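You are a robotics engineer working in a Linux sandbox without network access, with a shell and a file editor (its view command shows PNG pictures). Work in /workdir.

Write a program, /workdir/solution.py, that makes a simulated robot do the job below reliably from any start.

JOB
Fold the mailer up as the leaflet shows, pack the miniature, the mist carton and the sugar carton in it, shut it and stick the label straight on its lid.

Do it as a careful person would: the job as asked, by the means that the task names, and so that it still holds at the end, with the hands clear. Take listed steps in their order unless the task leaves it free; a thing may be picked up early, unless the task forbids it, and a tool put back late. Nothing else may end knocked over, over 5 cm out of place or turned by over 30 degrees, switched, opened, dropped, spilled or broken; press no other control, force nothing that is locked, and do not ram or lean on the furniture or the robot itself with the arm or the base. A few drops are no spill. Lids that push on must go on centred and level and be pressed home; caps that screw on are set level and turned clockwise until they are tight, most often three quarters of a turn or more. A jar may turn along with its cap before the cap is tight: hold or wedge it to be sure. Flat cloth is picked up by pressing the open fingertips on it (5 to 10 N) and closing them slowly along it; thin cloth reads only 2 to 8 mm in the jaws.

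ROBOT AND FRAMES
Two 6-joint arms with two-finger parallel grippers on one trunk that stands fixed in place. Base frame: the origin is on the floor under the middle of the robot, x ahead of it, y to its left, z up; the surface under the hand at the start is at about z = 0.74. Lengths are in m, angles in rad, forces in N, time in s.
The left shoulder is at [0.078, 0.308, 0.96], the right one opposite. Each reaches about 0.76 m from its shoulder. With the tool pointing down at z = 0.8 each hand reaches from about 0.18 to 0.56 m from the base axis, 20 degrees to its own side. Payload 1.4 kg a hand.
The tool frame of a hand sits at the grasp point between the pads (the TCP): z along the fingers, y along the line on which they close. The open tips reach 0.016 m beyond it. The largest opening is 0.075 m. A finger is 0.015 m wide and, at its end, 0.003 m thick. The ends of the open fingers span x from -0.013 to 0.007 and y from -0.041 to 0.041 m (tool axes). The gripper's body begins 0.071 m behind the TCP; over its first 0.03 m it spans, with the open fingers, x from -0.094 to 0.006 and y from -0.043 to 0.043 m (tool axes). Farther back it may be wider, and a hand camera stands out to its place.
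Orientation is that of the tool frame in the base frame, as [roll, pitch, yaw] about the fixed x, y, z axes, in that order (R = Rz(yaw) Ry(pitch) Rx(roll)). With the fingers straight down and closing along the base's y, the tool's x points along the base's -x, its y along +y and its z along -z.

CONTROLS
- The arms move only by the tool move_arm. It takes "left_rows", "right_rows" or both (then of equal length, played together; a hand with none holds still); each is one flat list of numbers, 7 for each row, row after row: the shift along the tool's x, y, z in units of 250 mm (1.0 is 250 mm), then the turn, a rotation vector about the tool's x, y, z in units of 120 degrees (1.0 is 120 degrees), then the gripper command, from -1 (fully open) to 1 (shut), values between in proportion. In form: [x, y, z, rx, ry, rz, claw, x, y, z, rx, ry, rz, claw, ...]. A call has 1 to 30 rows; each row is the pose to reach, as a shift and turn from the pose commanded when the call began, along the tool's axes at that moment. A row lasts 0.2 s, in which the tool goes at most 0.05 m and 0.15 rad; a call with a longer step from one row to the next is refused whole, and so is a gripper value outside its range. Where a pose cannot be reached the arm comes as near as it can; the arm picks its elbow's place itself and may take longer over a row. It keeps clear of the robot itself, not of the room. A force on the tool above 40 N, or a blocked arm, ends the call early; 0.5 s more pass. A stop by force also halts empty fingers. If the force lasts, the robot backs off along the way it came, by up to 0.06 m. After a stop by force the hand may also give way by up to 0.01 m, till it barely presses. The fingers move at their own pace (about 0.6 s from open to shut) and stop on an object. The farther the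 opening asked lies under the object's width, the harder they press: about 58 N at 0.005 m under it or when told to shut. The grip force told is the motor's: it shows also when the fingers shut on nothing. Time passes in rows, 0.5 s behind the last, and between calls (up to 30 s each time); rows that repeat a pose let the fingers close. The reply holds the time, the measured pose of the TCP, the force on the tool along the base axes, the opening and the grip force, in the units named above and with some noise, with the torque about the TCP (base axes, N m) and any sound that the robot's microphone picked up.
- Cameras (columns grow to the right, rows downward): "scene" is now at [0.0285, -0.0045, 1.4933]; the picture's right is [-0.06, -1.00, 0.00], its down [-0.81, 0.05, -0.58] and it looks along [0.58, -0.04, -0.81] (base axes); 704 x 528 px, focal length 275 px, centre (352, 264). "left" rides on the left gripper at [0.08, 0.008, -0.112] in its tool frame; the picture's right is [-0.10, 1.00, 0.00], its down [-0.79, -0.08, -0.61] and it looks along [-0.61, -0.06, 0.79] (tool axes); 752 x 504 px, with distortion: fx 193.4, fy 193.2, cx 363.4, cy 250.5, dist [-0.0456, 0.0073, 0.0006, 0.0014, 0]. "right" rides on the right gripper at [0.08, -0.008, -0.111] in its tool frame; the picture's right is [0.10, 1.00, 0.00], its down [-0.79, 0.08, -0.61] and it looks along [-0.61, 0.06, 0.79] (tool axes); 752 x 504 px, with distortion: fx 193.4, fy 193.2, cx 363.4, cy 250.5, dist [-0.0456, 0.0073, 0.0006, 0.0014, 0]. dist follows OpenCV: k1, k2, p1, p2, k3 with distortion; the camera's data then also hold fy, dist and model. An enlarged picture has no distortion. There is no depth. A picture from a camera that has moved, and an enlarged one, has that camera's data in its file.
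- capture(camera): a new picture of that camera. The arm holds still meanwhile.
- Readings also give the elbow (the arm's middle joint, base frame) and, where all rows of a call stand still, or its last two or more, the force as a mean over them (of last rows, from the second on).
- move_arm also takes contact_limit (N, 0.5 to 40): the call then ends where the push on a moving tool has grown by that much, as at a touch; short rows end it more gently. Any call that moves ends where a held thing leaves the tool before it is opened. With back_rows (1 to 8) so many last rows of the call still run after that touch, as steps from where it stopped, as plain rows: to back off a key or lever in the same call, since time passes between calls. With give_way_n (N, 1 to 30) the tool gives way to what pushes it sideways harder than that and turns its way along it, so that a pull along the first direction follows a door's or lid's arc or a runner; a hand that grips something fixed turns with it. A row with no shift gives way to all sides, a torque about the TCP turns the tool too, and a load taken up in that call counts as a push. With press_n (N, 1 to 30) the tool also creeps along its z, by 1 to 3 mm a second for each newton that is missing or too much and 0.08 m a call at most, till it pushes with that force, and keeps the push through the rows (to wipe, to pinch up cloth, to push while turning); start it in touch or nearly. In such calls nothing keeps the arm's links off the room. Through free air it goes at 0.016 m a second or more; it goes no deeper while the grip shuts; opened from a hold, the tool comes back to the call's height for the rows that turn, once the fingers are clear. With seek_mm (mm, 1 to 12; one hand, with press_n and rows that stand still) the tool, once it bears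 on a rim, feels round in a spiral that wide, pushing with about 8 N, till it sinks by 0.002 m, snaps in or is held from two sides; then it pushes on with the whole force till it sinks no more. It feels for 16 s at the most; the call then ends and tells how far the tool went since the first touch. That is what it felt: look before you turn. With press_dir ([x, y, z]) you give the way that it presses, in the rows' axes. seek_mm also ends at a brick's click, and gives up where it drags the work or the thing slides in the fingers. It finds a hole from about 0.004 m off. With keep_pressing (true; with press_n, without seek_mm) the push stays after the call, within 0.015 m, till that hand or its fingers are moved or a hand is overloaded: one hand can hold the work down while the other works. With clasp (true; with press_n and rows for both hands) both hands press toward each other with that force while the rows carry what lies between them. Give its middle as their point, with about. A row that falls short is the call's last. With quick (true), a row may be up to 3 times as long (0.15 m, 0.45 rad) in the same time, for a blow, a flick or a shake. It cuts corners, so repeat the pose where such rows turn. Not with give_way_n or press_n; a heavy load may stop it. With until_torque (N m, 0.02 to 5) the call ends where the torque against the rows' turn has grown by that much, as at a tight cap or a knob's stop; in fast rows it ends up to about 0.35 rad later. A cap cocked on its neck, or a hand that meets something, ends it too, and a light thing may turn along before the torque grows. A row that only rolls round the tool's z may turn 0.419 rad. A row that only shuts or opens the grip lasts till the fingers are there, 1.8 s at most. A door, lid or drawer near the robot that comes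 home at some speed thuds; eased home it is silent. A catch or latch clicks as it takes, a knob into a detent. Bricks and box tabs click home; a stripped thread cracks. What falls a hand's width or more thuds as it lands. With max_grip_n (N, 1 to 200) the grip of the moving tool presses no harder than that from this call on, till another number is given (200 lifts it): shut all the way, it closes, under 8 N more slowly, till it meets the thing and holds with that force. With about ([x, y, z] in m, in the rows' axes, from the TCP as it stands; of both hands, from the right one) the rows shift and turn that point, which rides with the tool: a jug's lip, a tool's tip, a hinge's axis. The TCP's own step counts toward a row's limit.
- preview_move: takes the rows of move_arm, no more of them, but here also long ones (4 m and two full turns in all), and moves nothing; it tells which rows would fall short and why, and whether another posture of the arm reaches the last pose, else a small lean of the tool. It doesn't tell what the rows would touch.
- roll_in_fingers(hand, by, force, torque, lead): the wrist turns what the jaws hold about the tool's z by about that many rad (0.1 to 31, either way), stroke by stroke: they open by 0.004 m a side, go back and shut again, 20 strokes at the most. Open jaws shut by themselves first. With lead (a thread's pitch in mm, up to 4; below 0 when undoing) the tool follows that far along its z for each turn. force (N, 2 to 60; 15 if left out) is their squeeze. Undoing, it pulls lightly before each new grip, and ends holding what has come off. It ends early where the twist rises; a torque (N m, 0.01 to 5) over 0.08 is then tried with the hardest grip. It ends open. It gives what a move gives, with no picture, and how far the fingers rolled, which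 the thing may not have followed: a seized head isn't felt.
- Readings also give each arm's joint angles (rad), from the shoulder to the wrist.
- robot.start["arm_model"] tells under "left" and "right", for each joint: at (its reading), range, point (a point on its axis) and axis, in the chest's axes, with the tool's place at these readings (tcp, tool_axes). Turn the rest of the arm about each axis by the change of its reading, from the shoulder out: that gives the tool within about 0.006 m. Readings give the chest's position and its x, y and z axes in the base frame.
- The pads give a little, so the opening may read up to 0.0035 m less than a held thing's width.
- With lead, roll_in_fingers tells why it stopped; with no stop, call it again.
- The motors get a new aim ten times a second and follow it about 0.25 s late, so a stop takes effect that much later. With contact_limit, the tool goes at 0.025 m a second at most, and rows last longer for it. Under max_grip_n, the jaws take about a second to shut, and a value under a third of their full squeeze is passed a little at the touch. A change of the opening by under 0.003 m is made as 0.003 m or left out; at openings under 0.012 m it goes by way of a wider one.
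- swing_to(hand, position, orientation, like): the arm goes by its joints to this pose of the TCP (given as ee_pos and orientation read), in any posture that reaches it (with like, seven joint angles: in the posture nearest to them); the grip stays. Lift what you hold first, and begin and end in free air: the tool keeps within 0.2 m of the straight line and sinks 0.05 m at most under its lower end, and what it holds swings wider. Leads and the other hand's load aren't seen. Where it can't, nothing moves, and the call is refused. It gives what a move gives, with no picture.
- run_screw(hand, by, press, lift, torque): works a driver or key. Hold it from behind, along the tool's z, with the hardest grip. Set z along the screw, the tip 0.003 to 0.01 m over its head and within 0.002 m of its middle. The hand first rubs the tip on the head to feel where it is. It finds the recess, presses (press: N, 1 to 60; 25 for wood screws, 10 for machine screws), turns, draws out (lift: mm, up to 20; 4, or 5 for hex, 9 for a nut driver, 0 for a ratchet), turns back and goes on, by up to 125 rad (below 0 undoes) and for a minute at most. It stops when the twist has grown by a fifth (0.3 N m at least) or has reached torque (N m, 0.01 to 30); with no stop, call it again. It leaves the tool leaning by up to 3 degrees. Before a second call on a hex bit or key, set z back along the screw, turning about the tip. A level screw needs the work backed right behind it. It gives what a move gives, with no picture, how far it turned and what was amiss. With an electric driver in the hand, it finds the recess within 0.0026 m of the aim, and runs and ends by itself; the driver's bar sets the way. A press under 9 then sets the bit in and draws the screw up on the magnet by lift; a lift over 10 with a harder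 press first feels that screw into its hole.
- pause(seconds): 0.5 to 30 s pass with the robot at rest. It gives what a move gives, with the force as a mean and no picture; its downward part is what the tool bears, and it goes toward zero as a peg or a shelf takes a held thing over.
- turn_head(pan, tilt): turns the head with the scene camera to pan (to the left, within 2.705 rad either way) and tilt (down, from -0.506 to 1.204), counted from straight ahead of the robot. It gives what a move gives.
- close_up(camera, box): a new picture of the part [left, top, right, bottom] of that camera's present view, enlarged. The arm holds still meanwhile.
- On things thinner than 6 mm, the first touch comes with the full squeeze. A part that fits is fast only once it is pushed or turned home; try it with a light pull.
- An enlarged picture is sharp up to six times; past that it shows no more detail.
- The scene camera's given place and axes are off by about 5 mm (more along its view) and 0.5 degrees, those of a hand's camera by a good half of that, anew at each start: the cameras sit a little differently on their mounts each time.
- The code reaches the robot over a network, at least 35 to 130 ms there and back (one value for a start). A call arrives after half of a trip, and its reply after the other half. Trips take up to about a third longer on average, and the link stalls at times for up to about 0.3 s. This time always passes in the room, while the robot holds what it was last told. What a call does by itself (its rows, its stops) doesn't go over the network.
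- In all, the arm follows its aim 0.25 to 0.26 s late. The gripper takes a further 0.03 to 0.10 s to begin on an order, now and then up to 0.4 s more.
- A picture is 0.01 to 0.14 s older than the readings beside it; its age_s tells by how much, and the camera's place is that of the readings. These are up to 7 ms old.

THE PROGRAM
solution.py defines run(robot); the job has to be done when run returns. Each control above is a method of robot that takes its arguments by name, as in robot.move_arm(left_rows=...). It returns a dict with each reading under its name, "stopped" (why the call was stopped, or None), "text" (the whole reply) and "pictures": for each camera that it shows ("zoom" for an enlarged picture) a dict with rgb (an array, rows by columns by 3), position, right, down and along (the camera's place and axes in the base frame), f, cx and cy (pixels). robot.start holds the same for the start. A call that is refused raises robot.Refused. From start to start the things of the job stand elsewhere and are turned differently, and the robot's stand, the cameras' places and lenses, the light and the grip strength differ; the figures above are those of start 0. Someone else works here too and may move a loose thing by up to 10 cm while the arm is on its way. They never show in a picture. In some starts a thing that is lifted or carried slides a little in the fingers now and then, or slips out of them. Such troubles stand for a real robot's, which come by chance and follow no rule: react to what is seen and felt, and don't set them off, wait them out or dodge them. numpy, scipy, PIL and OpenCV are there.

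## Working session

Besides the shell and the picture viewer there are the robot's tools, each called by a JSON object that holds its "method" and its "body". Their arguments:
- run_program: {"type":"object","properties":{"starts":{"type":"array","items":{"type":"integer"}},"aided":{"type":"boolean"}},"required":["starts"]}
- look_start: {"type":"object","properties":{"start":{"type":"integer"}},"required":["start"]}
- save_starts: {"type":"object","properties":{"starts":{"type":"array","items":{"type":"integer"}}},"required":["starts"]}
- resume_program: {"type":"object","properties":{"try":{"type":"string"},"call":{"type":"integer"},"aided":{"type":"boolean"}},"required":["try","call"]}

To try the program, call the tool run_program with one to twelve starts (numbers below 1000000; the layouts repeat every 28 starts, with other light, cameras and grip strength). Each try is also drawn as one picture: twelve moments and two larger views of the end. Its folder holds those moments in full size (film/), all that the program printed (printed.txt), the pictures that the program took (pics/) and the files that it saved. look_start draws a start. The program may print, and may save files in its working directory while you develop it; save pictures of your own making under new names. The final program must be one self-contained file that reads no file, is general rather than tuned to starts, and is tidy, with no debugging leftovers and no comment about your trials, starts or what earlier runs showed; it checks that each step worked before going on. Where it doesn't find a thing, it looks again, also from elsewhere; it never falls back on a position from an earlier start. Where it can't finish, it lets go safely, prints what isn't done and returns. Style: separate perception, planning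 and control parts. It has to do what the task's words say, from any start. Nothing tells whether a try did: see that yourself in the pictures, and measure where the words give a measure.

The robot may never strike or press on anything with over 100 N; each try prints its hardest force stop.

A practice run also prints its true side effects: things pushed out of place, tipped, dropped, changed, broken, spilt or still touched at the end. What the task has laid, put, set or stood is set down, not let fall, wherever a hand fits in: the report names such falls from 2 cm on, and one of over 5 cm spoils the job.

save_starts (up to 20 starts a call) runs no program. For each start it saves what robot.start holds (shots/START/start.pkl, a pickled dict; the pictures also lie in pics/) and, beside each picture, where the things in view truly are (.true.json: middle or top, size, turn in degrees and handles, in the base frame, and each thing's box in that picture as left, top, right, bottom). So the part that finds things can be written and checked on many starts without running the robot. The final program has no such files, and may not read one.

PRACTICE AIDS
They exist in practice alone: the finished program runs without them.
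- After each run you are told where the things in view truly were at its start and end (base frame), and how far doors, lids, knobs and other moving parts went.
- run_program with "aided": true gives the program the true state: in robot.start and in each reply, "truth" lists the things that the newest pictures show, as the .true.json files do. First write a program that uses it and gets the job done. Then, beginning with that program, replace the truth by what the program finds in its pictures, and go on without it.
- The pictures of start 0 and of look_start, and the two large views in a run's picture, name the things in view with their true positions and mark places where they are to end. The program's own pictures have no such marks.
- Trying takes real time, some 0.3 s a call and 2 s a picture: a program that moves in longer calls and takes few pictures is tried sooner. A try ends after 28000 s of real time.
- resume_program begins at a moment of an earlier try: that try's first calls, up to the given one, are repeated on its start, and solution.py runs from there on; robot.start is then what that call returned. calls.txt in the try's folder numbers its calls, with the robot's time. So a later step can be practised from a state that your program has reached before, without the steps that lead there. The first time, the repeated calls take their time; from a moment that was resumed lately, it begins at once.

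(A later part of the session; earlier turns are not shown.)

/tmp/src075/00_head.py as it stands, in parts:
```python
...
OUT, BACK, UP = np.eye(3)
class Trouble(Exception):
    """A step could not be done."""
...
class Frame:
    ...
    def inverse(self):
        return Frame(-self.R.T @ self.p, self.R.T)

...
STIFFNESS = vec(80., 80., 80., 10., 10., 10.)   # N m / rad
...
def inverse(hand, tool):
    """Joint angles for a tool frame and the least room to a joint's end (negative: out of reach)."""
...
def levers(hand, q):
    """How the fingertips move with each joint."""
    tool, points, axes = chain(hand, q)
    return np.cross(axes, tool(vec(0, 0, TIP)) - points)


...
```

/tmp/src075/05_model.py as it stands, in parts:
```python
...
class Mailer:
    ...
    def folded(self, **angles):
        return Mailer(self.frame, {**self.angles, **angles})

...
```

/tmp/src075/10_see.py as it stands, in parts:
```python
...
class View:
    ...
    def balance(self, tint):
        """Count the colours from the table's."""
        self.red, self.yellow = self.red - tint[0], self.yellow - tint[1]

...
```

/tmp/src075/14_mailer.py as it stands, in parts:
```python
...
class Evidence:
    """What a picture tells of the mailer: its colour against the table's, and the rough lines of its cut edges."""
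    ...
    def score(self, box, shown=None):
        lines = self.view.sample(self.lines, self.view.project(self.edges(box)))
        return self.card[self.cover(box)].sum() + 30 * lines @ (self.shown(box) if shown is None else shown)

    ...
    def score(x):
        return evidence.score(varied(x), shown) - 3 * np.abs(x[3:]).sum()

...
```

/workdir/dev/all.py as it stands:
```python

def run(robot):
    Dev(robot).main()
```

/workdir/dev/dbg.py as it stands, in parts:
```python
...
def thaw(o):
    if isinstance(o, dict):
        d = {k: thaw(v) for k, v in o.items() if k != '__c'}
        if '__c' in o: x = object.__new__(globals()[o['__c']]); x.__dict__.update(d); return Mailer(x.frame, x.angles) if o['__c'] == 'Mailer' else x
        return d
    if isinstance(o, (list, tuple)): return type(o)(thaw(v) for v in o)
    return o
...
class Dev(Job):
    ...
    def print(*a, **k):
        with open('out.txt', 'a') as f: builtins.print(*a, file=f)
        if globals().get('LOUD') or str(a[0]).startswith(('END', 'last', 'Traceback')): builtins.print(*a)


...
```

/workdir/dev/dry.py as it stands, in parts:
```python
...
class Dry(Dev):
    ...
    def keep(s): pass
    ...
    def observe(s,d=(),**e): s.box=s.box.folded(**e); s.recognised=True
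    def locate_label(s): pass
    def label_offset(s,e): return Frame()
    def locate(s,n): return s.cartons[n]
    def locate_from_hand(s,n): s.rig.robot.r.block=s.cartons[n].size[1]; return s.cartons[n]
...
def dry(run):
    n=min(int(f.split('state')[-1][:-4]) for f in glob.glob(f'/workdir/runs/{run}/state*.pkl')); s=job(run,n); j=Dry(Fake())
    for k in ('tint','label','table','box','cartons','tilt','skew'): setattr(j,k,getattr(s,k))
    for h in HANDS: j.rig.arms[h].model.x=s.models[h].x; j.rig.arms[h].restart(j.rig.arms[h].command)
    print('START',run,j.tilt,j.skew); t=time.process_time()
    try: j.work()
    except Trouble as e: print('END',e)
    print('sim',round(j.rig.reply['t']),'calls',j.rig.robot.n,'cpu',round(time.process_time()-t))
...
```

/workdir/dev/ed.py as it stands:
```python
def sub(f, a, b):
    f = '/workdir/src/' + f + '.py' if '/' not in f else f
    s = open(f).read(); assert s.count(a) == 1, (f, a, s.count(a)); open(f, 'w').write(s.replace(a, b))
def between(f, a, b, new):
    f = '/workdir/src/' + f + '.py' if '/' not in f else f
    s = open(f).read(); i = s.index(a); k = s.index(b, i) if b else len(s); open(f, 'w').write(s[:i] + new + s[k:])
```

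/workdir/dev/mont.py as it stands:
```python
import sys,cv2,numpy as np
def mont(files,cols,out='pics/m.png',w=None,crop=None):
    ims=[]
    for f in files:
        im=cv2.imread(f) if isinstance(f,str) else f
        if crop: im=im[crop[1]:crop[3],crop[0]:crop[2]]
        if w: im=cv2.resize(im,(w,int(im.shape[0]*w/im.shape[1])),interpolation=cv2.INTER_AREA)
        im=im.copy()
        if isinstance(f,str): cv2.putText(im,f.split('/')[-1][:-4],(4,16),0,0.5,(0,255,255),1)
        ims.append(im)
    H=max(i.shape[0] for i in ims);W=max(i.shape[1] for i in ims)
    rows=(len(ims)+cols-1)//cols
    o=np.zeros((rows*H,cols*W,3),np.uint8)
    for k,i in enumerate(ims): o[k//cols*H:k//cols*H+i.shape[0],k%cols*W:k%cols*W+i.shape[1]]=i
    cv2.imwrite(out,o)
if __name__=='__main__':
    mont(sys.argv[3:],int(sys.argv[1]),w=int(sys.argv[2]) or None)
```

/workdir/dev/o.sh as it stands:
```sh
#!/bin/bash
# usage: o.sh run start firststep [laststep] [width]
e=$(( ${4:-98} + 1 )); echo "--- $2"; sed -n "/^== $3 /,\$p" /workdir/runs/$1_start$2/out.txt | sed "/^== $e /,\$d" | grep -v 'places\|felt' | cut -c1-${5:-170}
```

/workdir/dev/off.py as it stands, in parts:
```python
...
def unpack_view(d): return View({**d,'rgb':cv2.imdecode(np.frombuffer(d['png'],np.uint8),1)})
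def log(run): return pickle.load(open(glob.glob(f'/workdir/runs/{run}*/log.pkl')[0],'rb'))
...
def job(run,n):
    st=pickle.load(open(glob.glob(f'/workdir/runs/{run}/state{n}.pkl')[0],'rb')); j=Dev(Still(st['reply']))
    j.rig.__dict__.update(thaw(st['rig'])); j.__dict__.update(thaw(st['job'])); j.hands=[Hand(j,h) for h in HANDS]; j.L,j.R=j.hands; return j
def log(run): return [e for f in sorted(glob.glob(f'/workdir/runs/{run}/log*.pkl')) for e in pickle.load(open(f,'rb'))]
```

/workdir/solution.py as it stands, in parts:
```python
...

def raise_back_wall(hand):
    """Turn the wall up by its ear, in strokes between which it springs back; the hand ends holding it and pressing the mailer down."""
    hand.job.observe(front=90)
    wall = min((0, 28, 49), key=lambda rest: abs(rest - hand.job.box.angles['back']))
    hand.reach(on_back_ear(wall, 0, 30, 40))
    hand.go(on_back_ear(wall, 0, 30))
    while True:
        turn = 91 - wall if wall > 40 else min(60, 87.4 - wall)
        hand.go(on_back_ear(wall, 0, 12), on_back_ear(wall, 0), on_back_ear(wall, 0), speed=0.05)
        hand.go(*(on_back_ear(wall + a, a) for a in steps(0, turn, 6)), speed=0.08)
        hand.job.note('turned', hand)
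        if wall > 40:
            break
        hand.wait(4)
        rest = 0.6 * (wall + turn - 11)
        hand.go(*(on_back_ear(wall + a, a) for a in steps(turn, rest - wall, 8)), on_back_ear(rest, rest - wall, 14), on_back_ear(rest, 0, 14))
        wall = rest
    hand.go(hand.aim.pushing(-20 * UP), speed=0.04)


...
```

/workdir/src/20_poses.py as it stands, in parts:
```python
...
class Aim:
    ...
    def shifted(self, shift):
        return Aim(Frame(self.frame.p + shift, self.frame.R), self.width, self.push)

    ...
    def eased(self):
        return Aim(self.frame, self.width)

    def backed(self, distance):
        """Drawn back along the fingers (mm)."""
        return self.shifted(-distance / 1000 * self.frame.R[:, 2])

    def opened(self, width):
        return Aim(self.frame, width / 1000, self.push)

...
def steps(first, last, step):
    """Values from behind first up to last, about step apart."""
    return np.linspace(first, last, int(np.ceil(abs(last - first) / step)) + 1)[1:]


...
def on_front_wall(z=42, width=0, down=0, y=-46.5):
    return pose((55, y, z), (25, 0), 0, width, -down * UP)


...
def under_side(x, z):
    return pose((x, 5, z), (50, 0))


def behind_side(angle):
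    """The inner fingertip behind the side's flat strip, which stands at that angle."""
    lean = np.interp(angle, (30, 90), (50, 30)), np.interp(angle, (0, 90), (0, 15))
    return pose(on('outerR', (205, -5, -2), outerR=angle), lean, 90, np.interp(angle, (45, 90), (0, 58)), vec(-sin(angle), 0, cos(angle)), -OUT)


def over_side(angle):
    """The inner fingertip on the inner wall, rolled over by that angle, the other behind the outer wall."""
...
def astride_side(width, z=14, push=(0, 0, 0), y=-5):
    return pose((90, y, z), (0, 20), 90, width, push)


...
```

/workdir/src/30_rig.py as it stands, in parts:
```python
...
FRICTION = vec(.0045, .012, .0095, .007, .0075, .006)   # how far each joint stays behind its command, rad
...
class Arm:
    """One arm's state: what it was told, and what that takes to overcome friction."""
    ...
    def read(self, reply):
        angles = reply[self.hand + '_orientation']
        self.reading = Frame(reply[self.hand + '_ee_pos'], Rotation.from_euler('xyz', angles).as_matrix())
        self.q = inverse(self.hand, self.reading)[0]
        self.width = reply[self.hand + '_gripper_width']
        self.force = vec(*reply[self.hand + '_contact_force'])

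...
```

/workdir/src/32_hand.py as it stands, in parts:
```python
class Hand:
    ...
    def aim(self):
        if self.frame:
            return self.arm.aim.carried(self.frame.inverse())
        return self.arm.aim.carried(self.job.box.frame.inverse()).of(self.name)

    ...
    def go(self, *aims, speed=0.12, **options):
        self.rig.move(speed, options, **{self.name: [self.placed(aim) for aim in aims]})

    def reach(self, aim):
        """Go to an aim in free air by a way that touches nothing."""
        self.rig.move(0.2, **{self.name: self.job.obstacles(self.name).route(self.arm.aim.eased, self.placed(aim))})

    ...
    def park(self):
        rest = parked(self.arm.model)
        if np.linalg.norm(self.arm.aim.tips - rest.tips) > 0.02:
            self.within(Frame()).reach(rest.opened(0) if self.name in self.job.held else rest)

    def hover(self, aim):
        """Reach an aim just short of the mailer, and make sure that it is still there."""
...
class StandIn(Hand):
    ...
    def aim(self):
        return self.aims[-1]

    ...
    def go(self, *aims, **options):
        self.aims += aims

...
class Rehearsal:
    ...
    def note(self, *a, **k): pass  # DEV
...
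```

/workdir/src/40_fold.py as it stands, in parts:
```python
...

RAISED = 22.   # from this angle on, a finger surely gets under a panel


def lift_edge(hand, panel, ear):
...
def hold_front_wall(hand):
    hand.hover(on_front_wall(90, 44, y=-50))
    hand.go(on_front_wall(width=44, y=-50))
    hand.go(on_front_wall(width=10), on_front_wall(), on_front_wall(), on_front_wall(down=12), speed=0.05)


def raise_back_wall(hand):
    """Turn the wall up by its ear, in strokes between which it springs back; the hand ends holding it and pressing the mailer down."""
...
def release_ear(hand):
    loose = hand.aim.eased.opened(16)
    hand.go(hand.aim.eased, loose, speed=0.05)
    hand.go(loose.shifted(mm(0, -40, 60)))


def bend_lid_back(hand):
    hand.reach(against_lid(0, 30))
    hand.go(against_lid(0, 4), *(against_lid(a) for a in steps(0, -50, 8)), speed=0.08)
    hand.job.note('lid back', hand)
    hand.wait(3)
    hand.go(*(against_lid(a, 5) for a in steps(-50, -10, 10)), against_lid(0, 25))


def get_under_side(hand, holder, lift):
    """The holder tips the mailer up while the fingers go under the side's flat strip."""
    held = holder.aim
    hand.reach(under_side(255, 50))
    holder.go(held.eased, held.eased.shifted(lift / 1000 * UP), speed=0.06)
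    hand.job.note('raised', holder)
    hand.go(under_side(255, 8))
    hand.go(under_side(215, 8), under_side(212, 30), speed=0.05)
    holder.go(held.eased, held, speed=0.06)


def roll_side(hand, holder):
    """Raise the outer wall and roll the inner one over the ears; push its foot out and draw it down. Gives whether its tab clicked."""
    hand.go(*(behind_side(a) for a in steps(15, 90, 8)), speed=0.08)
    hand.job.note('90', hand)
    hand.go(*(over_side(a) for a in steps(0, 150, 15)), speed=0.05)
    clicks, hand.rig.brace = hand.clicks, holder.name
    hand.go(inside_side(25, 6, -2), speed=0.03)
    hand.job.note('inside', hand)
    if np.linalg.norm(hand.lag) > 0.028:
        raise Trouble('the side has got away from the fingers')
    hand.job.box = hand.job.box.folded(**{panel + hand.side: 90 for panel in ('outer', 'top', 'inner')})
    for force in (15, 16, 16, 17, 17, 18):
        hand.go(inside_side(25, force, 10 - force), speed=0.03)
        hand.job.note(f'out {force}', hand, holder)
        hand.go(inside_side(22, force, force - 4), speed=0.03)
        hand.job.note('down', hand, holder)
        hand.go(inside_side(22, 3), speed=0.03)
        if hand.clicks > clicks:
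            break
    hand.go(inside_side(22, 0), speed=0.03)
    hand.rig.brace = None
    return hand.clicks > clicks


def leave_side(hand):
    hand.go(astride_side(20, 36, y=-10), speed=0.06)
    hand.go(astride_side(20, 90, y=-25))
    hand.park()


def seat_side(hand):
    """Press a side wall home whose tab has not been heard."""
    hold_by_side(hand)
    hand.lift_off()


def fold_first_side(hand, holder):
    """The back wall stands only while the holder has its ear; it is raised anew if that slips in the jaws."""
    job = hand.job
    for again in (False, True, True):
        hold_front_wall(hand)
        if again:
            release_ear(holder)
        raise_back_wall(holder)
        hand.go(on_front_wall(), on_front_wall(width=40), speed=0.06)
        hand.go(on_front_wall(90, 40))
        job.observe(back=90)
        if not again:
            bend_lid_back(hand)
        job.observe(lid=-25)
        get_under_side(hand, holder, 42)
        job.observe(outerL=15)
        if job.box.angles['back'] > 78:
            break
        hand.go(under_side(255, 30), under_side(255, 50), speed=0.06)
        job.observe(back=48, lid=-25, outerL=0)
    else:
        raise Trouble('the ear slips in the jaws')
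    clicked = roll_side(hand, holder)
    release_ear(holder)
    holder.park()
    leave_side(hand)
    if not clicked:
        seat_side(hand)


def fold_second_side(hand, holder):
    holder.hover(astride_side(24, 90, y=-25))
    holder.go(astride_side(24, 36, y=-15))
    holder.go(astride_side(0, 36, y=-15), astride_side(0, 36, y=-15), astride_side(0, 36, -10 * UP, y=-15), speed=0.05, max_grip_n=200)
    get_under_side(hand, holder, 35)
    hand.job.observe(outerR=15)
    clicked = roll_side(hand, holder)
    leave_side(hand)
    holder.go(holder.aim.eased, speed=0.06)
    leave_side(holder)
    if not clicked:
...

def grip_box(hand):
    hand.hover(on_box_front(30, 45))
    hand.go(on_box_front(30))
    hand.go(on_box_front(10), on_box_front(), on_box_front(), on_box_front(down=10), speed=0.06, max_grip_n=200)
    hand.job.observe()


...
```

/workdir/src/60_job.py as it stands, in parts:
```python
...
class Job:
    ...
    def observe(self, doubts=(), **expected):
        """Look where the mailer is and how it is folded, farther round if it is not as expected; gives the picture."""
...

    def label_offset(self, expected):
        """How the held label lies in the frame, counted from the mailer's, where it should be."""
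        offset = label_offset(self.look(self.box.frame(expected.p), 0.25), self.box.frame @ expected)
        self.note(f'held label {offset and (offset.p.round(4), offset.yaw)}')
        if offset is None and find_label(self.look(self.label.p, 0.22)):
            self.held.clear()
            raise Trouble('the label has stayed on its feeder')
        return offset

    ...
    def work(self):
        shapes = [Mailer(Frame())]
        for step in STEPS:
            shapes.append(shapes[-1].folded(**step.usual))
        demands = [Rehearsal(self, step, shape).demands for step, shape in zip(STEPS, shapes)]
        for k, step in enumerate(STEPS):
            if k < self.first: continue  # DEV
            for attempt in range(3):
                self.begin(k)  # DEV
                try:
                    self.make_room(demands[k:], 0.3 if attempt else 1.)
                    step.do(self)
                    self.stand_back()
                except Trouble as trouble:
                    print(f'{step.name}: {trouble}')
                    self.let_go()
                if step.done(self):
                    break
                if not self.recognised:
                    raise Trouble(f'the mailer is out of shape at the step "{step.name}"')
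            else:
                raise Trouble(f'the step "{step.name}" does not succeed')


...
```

```bash
cd /workdir; bash dev/o.sh 082 15 5 6 130 | grep -v ' out \| down ' ; cat > /tmp/t1.py <<'E'
exec(open('/workdir/dev/off.py').read())
for d in sorted(glob.glob('/workdir/runs/08[01]_start*'))+sorted(glob.glob('/workdir/runs/076_start*')):
    run=d.split('/')[-1]
    ns=sorted(int(f.split('state')[-1][:-4]) for f in glob.glob(d+'/state*.pkl'))
    j=job(run,ns[0]); out=[]
    if j.table is None: continue
    for e in log(run):
        if e['tag']=='90':
            v=unpack_view(e['view']); v.balance(e['tint']); arms=thaw(e['arms']); box=thaw(e['seen'])
            ev=Evidence(v,j.table,[p for a in arms.values() for p in a.parts]); o='outer'+'LR'[e['step']==6]
            out.append(f"{o[-1]} true {e['true']['angles'][o]:.0f}: {ev.score(box.folded(**{o:85}))-ev.score(box.folded(**{o:0})):.0f}")
    print(run,out)
E
python3 /tmp/t1.py
```

```text
--- 15
== 5 the back and left walls state418 t=462
#422 take miniature lean 0 [-0. -3.  0.]
#448 aside miniature [0.455 0.37  0.74 ] 180
 456 obs F=91 
 465 turned R(e -0,-1,-1 L 0,-3,3 w2) B=58 beR=90 |0,-1,-1 t2
 473 turned R(e -0,-0,1 L 0,-2,2 w2) B=85 
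 481 turned R(e -0,0,1 L 0,-2,4 w2) B=87 
 488 obs F=87 
 493 lid back L(e -2,-6,1 L -1,3,-4 w0) Lid=-45 Fl=-3 
 497 obs Lid=-24 
 502 raised R(e 0,-2,-0 L 0,-2,3 w2) B=62 |-0,-1,1 t25
 509 obs B=88 oL=10 tL=6 iL=6  moved 5,-2,3
 512 90 L(e -4,1,3 L -1,0,-2 w58) oL=86 beR=95 |1,-6,3
 517 inside L(e -5,2,3 L 7,0,1 w33) beL=89 oL=89 tL=98 iL=64 
#541 heard: click
 548 park iL=99 feR=87 |-15,5,-5
 555 park |-6,-1,-0
 558 obs Lid~-24 oL~90
== 6 the right wall state558 t=611
 566 obs F=90 
#568 drawn 13/13 to [0.415 0.1  ] -90
 573 park |2,-5,0
 588 raised L(e 2,-4,-1 L 0,-1,4 w9) |-1,-3,0
 595 obs oR=11 tR=6 iR=6 
 598 90 R(e -3,0,2 L -1,-0,-1 w58) oR=84 
 603 inside R(e -10,-2,2 L 8,1,1 w32) beR=89 oR=89 tR=98 iR=64 
#616 heard: click
 626 park |7,-0,-1
 635 park |6,-0,-1
 638 obs oR~92 moved 8,1,-1
END: enough
last state 638 t 690.6
080_start10 ['L true 84: 5682', 'R true 85: 7198']
080_start131 ['L true 85: 5565', 'R true 86: 8187']
080_start15 ['L true 86: 5411', 'R true 85: 4429']
080_start39 ['L true 84: 5170', 'R true 84: 5126']
080_start58 ['L true 83: 6025', 'R true 85: 820']
080_start59 ['L true -0: -5757', 'L true 83: 5886']
080_start62 ['L true 85: 7081', 'R true 85: 4078']
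080_start72 ['L true 85: 6066', 'R true 84: 3219']
080_start74 ['L true 84: 6020', 'R true 84: 4938']
080_start8 ['L true 84: 5805', 'R true 86: 8018']
080_start85 ['L true 85: 5948', 'R true 85: 7003']
080_start9 ['L true 85: 5883', 'R true 86: 7033']
081_start59 ['L true 84: 6435', 'R true 0: -8301', 'R true 84: 8233']
076_start10 ['L true 85: 5599', 'R true 86: 7415']
076_start17 ['L true 84: 5074', 'R true 85: 5664']
076_start2 ['L true 84: 6696', 'R true 84: 2525']
076_start31 ['L true 84: 5747', 'R true 86: 7862']
076_start33 ['L true 83: 8634', 'R true 85: 5165']
076_start34 ['L true 83: 7676', 'R true 85: 3403']
076_start37 ['L true 85: 5750', 'R true 86: 6314']
076_start39 []
076_start40 ['L true 85: 6240', 'R true 85: 6595']
076_start43 ['L true 84: 7251', 'R true 85: 5446']
076_start7 ['L true 84: 5705', 'R true 83: 4825']
076_start8 []
```

```bash
cd /workdir; python3 - <<'E'
exec(open('dev/ed.py').read())
between('40_fold', 'def get_under_side', '    hand.go(*(over_side(a)', '''def stand_side_up(hand, holder, lift):
    """The holder tips the mailer up so that the fingers get under the side's flat strip. Gives whether they have raised it."""
    job, held, outer = hand.job, holder.aim, 'outer' + hand.side
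    hand.reach(under_side(255, 50))
    holder.go(held.eased, held.eased.shifted(lift / 1000 * UP), speed=0.06)
    hand.job.note('raised', holder)
    hand.go(under_side(255, 8))
    hand.go(under_side(215, 8), under_side(212, 30), speed=0.05)
    holder.go(held.eased, held, speed=0.06)
    job.observe(**{outer: 15})
    if job.box.angles['back'] > 78:
        hand.go(*(behind_side(a) for a in steps(15, 90, 8)), speed=0.08)
        hand.job.note('90', hand)
        if not job.lies_flat(outer):
            return True
        hand.go(*(behind_side(a).eased for a in steps(90, 15, 15)))
    hand.go(under_side(255, 30), under_side(255, 50), speed=0.06)
    job.observe(**{outer: 0})
    return False


def roll_side(hand, holder):
    """Roll the inner wall over the ears, push its foot out and draw it down. Gives whether its tab has clicked."""
''')
between('40_fold', 'def fold_first_side', 'def grip_box', '''def fold_first_side(hand, holder):
    """The back wall stands only while the holder has its ear; it is raised anew if that slips in the jaws."""
    for attempt in range(ATTEMPTS):
        hold_front_wall(hand)
        if attempt:
            release_ear(holder)
        raise_back_wall(holder)
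        hand.go(on_front_wall(), on_front_wall(width=40), speed=0.06)
        hand.go(on_front_wall(90, 40))
        hand.job.observe(back=90)
        if not attempt:
            bend_lid_back(hand)
        hand.job.observe(lid=-25)
        if stand_side_up(hand, holder, 42):
            break
    else:
        raise Trouble('the ear slips in the jaws')
    clicked = roll_side(hand, holder)
    release_ear(holder)
    holder.park()
    leave_side(hand)
    if not clicked:
        seat_side(hand)


def fold_second_side(hand, holder):
    for _ in range(ATTEMPTS):
        holder.hover(astride_side(24, 90, y=-25))
        holder.go(astride_side(24, 36, y=-15))
        holder.go(astride_side(0, 36, y=-15), astride_side(0, 36, y=-15), astride_side(0, 36, -10 * UP, y=-15), speed=0.05, max_grip_n=200)
        if stand_side_up(hand, holder, 35):
            break
        holder.go(holder.aim.eased, speed=0.06)
        leave_side(holder)
    else:
        raise Trouble('the side wall slips in the jaws')
    clicked = roll_side(hand, holder)
    leave_side(hand)
    holder.go(holder.aim.eased, speed=0.06)
    leave_side(holder)
    if not clicked:
        seat_side(hand)


''')
sub('40_fold', "RAISED = 22.   # from this angle on, a finger surely gets under a panel\n", "RAISED = 22.   # from this angle on, a finger surely gets under a panel\nATTEMPTS = 4\n")
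sub('60_job', "            for attempt in range(3):\n                self.begin", "            for attempt in range(ATTEMPTS):\n                self.begin")
sub('60_job', "    def label_offset(self, expected):", '''    def lies_flat(self, panel):
        """Whether the picture clearly shows a panel lying that should stand upright."""
        evidence = self.evidence(0.46)
        return evidence.score(self.box.folded(**{panel: 0})) > evidence.score(self.box.folded(**{panel: 85})) + 1000

    def label_offset(self, expected):''')
sub('32_hand', '''    def label_offset(self, expected):
        return None
''', '''    def lies_flat(self, panel):
        return False

    def label_offset(self, expected):
        return None
''')
E
cat src/42_cartons.py; sed -n '/^class Mailer/,/^class /p' src/05_model.py src/00_head.py
```

```text
# ----------------------------------------------------------------------------------------------
# Control: the cartons and the label
# ----------------------------------------------------------------------------------------------

CARTON_GRIP = 6.   # N
CARRY_HEIGHT = 45.


class Cargo(Block):
    """A carton in the jaws, in the tool's frame: which it is, how it lay and with what lean it was taken."""

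    def __init__(self, name, source, lean):
        super().__init__(round_carton(source.size, lean, 0).frame.inverse(), source.size)
        self.name, self.source, self.lean = name, source, lean


def drag_carton(job, name):
    """Draw a carton with the fingertips to where the hand can take it."""
    carton, hand = job.cartons[name], job.hands[0].within(Frame())
    drag = choose_drag(job.obstacles('left', without=name), carton)
    if drag is None:
        raise Trouble(f'the {name} lies out of reach')
    touch, shift = drag
    hand.reach(touch.shifted(0.025 * UP))
    hand.go(touch, touch.pushing(-3 * UP), speed=0.04)
    hand.go(touch.shifted(shift).pushing(unit(shift) - 3 * UP), speed=0.03)
    hand.lift_off()


def take_carton(job, name):
    """Pick a carton up with the left hand."""
    hand = job.hands[0]
    for attempt in range(6):
        hand.park()
        carton = job.locate(name)
        grasp = choose_grasp(job.obstacles('left', without=name), carton)
        if grasp is None:
            drag_carton(job, name)
            continue
        frame, lean = grasp
        size, room, width = carton.size, jaw_room(carton.size), 1000 * carton.size[1]
        hand.within(frame).reach(round_carton(size, lean, room, 35))
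        seen = job.locate_from_hand(name) or (carton if attempt % 2 else None)
        job.note(f'take {name} lean {lean} ' + ('unseen' if seen is None else str(np.round(frame.inverse()(seen.frame.p) * 1000))))
        if seen is None or np.linalg.norm(seen.frame.p - frame.p) > 0.02:
            continue
        taker = hand.within(Frame(seen.frame.p, rz(frame.yaw + wrap(seen.frame.yaw - frame.yaw, 180))))
        taker.go(round_carton(size, lean, room, 18), speed=0.08)
        taker.settle()
        taker.go(round_carton(size, lean, room), speed=0.06)
        taker.go(round_carton(size, lean, width + 4), *[round_carton(size, lean, width - 16)] * 3, speed=0.06, max_grip_n=CARTON_GRIP)
        if hand.holds(width):
            taker.go(round_carton(size, lean, width - 16, CARRY_HEIGHT - 10), speed=0.08)
        if hand.holds(width):
            job.held['left'] = Cargo(name, Block(taker.frame, size), lean)
            del job.cartons[name]
            return job.held['left']
        taker.go(taker.aim.opened(room), round_carton(size, lean, room, 35), speed=0.08)
    raise Trouble(f'the {name} cannot be picked up')


def set_down(hand, size, lean, base, room):
    """Lower the held carton onto what lies under it, and let go."""
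    width = 1000 * size[1]
    hand.settle()
    if not hand.holds(width):
        raise Trouble('the carton has slipped out of the fingers')
    hand.go(round_carton(size, lean, width - 16, base + 3), speed=0.05)
    hand.go(round_carton(size, lean, room, base + 3), speed=0.05)
    hand.go(round_carton(size, lean, room, base + 4), max_grip_n=200)
    hand.job.held.clear()


def put_down(job, frame):
    hand, cargo = job.hands[0].within(frame), job.held['left']
    hand.reach(round_carton(cargo.size, cargo.lean, 1000 * cargo.size[1] - 16, CARRY_HEIGHT - 10))
    set_down(hand, cargo.size, cargo.lean, 0, jaw_room(cargo.size))
    job.cartons[cargo.name] = Block(frame, cargo.size)
    hand.go(round_carton(cargo.size, cargo.lean, jaw_room(cargo.size), 35))
    hand.park()
    job.note(f'aside {cargo.name} {frame.p.round(3)} {frame.yaw:.0f}')


def put_aside(job, name, busy):
    cargo = take_carton(job, name)
    busy = np.vstack([busy, *(other.points for other in job.cartons.values())])
    spot = free_spot(job.obstacles('left', carrying=False), cargo.source, cargo.lean, busy)
    if spot is None:
        raise Trouble(f'there is no room for the {name}')
    put_down(job, spot)


def lay_in(hand, size, lean, base):
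    """Carry the held carton over the left wall and lay it in the middle, at that height (mm)."""
    width = 1000 * size[1]
    over = round_carton(size, lean, width - 16, 82)
    hand.reach(round_carton(size, lean, width - 16, CARRY_HEIGHT).shifted(mm(185, -12, 0)))
    hand.go(over.shifted(mm(170, -12, 0)), over.shifted(mm(60, -6, 0)), over.shifted(mm(0, 2, 0)), speed=0.15)
    hand.job.note('over', hand)
    set_down(hand, size, lean, base, width + 6)
    hand.job.note('open', hand)
    out = round_carton(size, lean, width + 6, 85)
    hand.go(out, speed=0.08)
    hand.go(out.shifted(mm(60, -10, 0)), out.shifted(mm(150, -30, 20)), speed=0.15)


LABEL_OUT = 54.5   # how far the held label stands out from the fingertips, mm
LABEL_TWIST = 2.3  # how far it looks turned in the jaws when it will lie straight, degrees


def label_stroke(tilt, skew):
    """In the label's frame: down before its free end, under it, up, shut and off the feeder."""
    return [at_label(y, z, tilt, width, skew) for y, z, width in (
        (-40, 20, 30), (-37, -8.4, 30), (-26, -8.4, 30), (-24.5, 0, 20), (-20.3, 7, 8), (-20.3, 7, 0), (-20.3, 7, 0), (-20.3, 40, 0), (-25, 70, 0))]


def take_label(job):
    job.locate_label()
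    job.table.feeder = feeder_under(job.label)
    hand, stroke = job.hands[1].within(job.label), label_stroke(job.tilt, job.skew)
    hand.reach(stroke[0].shifted(0.025 * UP))
    hand.go(*stroke[:2], speed=0.1)
    hand.settle()
    hand.go(*stroke[2:-1], speed=0.03, max_grip_n=200)
    hand.go(stroke[-1], speed=0.05)
    job.held['right'] = Block(Frame(vec(0, 0, TIP)), mm(66, 4, LABEL_OUT))


def lay_label(hand, helper):
    """Touch the lid with the label's far end, lay it down from there, hold it with the other hand and press it all over."""
    def laying(angle, width=0., back=0.):
        return at_label(34 - LABEL_OUT * cos(angle) - back, 69.5 + LABEL_OUT * sin(angle), 62, width, hand.job.skew).carried(straighten)

    straighten = Frame()
    hand.hover(laying(28).shifted(0.03 * UP))
    offset = hand.job.label_offset(Frame(mm(0, 34, 99.5), rx(-28)) @ Frame(mm(0, -33, 0)))
    if offset and (abs(offset.yaw - LABEL_TWIST) > 2 or abs(offset.p[0]) > 0.008):
        straighten = Frame(offset.p * (1, 0, 0), rz(offset.yaw - LABEL_TWIST)).inverse()
    hand.go(laying(28).shifted(0.012 * UP), speed=0.05)
    hand.settle()
    hand.go(*map(laying, (28, 20, 12, 7)), speed=0.03)
    hand.job.held.clear()
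    helper.reach(on_shut_lid(60, 22, 40))
    helper.go(on_shut_lid(0, 22, 15))
    helper.go(on_shut_lid(0, 22), on_shut_lid(0, 22, 0, 4), speed=0.04)
    hand.go(laying(7, 10), laying(6, 10, 25), speed=0.03)
    hand.go(laying(6, 10, 25).shifted(mm(60, 0, 50)))
    hand.park()
    dab = (14, 0), (5, 0), (0, 0), (0, 4), (0, 4), (4, 0), (14, 0)
    helper.go(*(on_shut_lid(x, y, *touch) for y, x in product((22, 0, -22), (0, 15, -15)) for touch in dab), speed=0.06)
    helper.lift_off()
class Mailer:
    """The floor's frame on the table and how far each crease is folded (degrees)."""

    def __init__(self, frame, angles=None):
        self.frame, self.angles = frame, {**dict.fromkeys(list(PANELS)[1:], 0.), **(angles or {})}
        self.places = {'floor': frame}

    def folded(self, **angles):
        return Mailer(self.frame, {**self.angles, **angles})

    @property
    def shut(self):
        return self.angles['lid'] > 75

    @property
    def stands_open(self):
        return self.angles['innerL'] > 60 and not self.shut

    @property
    def loose(self):
        """The creases that nothing holds at a known angle."""
        if self.angles['innerL'] > 60:
            return [] if self.shut else ['lid'] + [name for name in ('flap', 'wingL', 'wingR') if self.angles[name] > 20]
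        return [name for name, angle in self.angles.items() if max(angle, self.angles.get(PANELS[name][0], 0)) > 20]

    def place(self, name):
        """What carries a panel from the flat blank's axes to where it is."""
        if name not in self.places:
            parent, crease, way, _ = PANELS[name]
            turn = rotv(np.radians(self.angles[name]) * vec(way[1], -way[0], 0))
            self.places[name] = self.place(parent) @ Frame(crease - turn @ crease, turn)
        return self.places[name]

    def outline(self, name):
        return self.place(name)(PANELS[name][3])

    @property
    def corners(self):
        return np.vstack([self.outline(name) for name in PANELS])

    @property
    def points(self):
        return np.vstack([self.place(name)(points) for name, points in PANEL_POINTS.items()])


CARTONS = {'miniature': mm(98, 48, 20), 'mist carton': mm(98, 30, 17), 'sugar carton': mm(70, 50, 16)}
LABEL, FEEDER = mm(48, 66, 0), mm(120, 118, 75)


class Block:
```

```bash
cd /workdir; python3 - <<'E'
exec(open('dev/ed.py').read())
sub('40_fold', '''def raise_back_wall(hand):
    """Turn the wall up by its ear, in strokes between which it springs back; the hand ends holding it and pressing the mailer down."""
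    hand.job.observe(front=90)
    wall = min((0, 28, 49), key=lambda rest: abs(rest - hand.job.box.angles['back']))
''', '''def raise_back_wall(hand, angle):
    """Turn the wall up by its ear, in strokes between which it springs back; the hand ends holding it and pressing the mailer down."""
    wall = min((0, 28, 49), key=lambda rest: abs(rest - angle))
''')
sub('40_fold', "        raise_back_wall(holder)\n", "        hand.job.observe(front=90)\n        raise_back_wall(holder, 49 if attempt else hand.job.box.angles['back'])\n")
E
cat > dev/final.py <<'E'
"""Builds the final solution.py from src."""
import ast, glob, re, sys, collections
lines = [l for f in sorted(glob.glob('/workdir/src/*.py')) for l in open(f)]
text = ''.join(l for l in lines if not ('# DEV' in l or '.note(' in l or '.keep(' in l))
tree = ast.parse(text)
used = collections.Counter([n.id for n in ast.walk(tree) if isinstance(n, ast.Name) and isinstance(n.ctx, ast.Load)] + [n.attr for n in ast.walk(tree) if isinstance(n, ast.Attribute) and isinstance(n.ctx, ast.Load)])
for n in ast.walk(tree):
    names = []
    if isinstance(n, (ast.FunctionDef, ast.ClassDef)): names = [n.name]
    elif isinstance(n, (ast.Import, ast.ImportFrom)): names = [a.asname or a.name for a in n.names]
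    elif isinstance(n, ast.Name) and isinstance(n.ctx, ast.Store): names = [n.id]
    elif isinstance(n, ast.Attribute) and isinstance(n.ctx, ast.Store): names = [n.attr]
    for name in names:
        if not used[name] and not name.startswith('_') and name != 'run': print('unused', name, n.lineno)
for fn in [n for n in ast.walk(tree) if isinstance(n, ast.FunctionDef)]:
    loads = {n.id for n in ast.walk(fn) if isinstance(n, ast.Name) and isinstance(n.ctx, ast.Load)}
    stores = {n.id for n in ast.walk(fn) if isinstance(n, ast.Name) and isinstance(n.ctx, ast.Store)} | {a.arg for a in fn.args.args}
    odd = [s for s in stores - loads if s not in ('_', 'self')]
    if odd: print('unused local', fn.name, odd)
open(sys.argv[1] if len(sys.argv) > 1 else '/workdir/solution.py', 'w').write(text)
print(len(text.splitlines()), 'lines; longest', max(map(len, text.splitlines())))
E
python3 dev/final.py; timeout 500 python3 dev/dry.py 076_start33 | tail -5; head -40 solution.py
```

```text
unused partial 3
unused backed 821
unused load 1284
unused local holds ['width']
unused local follow ['speed', 'most']
unused local lies_flat ['panel']
unused local label_offset ['expected']
2392 lines; longest 149
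START 076_start33 40 22
   0 places 403,-20,-90:0.0 403,-20,-90:0.0 403,-20,-90:0.0 403,-20,-90:0.0 428,-40,-100:0.0 428,-40,-100:1.2 415,100,-90:0.0 415,100,-90:0.0 415,100,-90:0.0 415,100,-90:0.0 390,-0,-90:0.0 390,-0,-90:0.0 415,-20,-90:0.1 415,-20,-90:0.0 415,-20,-90:0.1
   0 slid 6/6 to [ 0.403 -0.02 ] -90
   4 slid 7/7 to [ 0.428 -0.04 ] -100
   5 aside mist carton [0.545 0.385 0.74 ] 120
"""Fold a roll-end mailer, pack three cartons in it, shut it and label it."""
import re
from functools import lru_cache, partial
from itertools import cycle, product

import cv2
import numpy as np
from scipy.ndimage import binary_fill_holes, grey_closing, grey_erosion, map_coordinates
from scipy.optimize import least_squares, minimize
from scipy.spatial import ConvexHull, cKDTree
from scipy.spatial.transform import Rotation

# ----------------------------------------------------------------------------------------------
# Geometry
# ----------------------------------------------------------------------------------------------

HANDS = ('left', 'right')
SIDE = {'left': 1., 'right': -1.}
TABLE, CARD = 0.74, 0.003
OUT, BACK, UP = np.eye(3)


class Trouble(Exception):
    """A step could not be done."""


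def vec(*values):
    return np.array(values, float)


def mm(*values):
    return np.array(values, float) / 1000


def unit(v):
    return np.asarray(v, float) / np.linalg.norm(v)


def sin(degrees):
    return np.sin(np.radians(degrees))Traceback (most recent call last):
  File "/workdir/dev/dry.py", line 52, in <module>
    for i in sys.argv[1:]: dry(i)
                           ~~~^^^
  File "/workdir/dev/dry.py", line 48, in dry
    try: j.work()
         ~~~~~~^^
  File "/workdir/src/60_job.py", line 302, in work
    step.do(self)
    ~~~~~~~^^^^^^
  File "/workdir/src/60_job.py", line 15, in do
    self.motions(*job.hands)
    ~~~~~~~~~~~~^^^^^^^^^^^^
  File "/workdir/src/40_fold.py", line 206, in fold_first_side
    if stand_side_up(hand, holder, 42):
       ~~~~~~~~~~~~~^^^^^^^^^^^^^^^^^^
  File "/workdir/src/40_fold.py", line 150, in stand_side_up
    if not job.lies_flat(outer):
           ~~~~~~~~~~~~~^^^^^^^
  File "/workdir/src/60_job.py", line 144, in lies_flat
    evidence = self.evidence(0.46)
  File "/workdir/dev/dbg.py", line 87, in evidence
    s.ev = Job.evidence(s, size); return s.ev
           ~~~~~~~~~~~~^^^^^^^^^
  File "/workdir/src/60_job.py", line 125, in evidence
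    return Evidence(self.look(self.box.frame(mm(0, 50, 40)), size), self.table, arms)
                    ~~~~~~~~~^^^^^^^^^^^^^^^^^^^^^^^^^^^^^^^^^^^^^
  File "/workdir/src/60_job.py", line 119, in look
    view = self.rig.look(point, size)
  File "/workdir/src/30_rig.py", line 192, in look
    radius = max(size / 2 * whole.f[0] / ((point - whole.frame.p) @ whole.frame.R[:, 2]), 30) * vec(4 / 3, 1)
                            ^^^^^^^
AttributeError: 'NoneType' object has no attribute 'f'
```

```bash
cd /workdir; grep -n "partial\|backed" src/*.py dev/dbg.py dev/off.py dev/dry.py | cut -c1-120; python3 - <<'E'
exec(open('dev/ed.py').read())
sub('00_head', 'from functools import lru_cache, partial', 'from functools import lru_cache')
between('20_poses', '    def backed(self', '    def opened(', '')
s=open('src/30_rig.py').read(); i=s.index('    @property\n    def load'); k=s.index('    @property\n    def lag')
open('src/30_rig.py','w').write(s[:i]+s[k:])
open('dev/dbg.py','a').write('''

def _load(self):
    bent = (inverse(self.hand, self.command.frame)[0] - self.q) / FRICTION
    return np.linalg.lstsq(levers(self.hand, self.q) / (STIFFNESS * FRICTION)[:, None], bent, rcond=None)[0]
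Arm.load = property(_load)
''')
sub('/workdir/dev/dry.py', "    def locate_label(s): pass\n", "    def locate_label(s): pass\n    def lies_flat(s,p): return np.random.rand()<0.3\n")
E
timeout 550 python3 dev/dry.py 076_start33 | tail -4; bash dev/mk.sh dev/all.py
```

```text
src/00_head.py:3:from functools import lru_cache, partial
src/20_poses.py:40:    def backed(self, distance):
   10 drawn 9/9 to [ 0.39 -0.  ] -90
   12 drawn 5/5 to [ 0.415 -0.02 ] -90
   14 label (array([0., 0., 0.]), np.float64(0.0))
sim 911 calls 748 cpu 9
```

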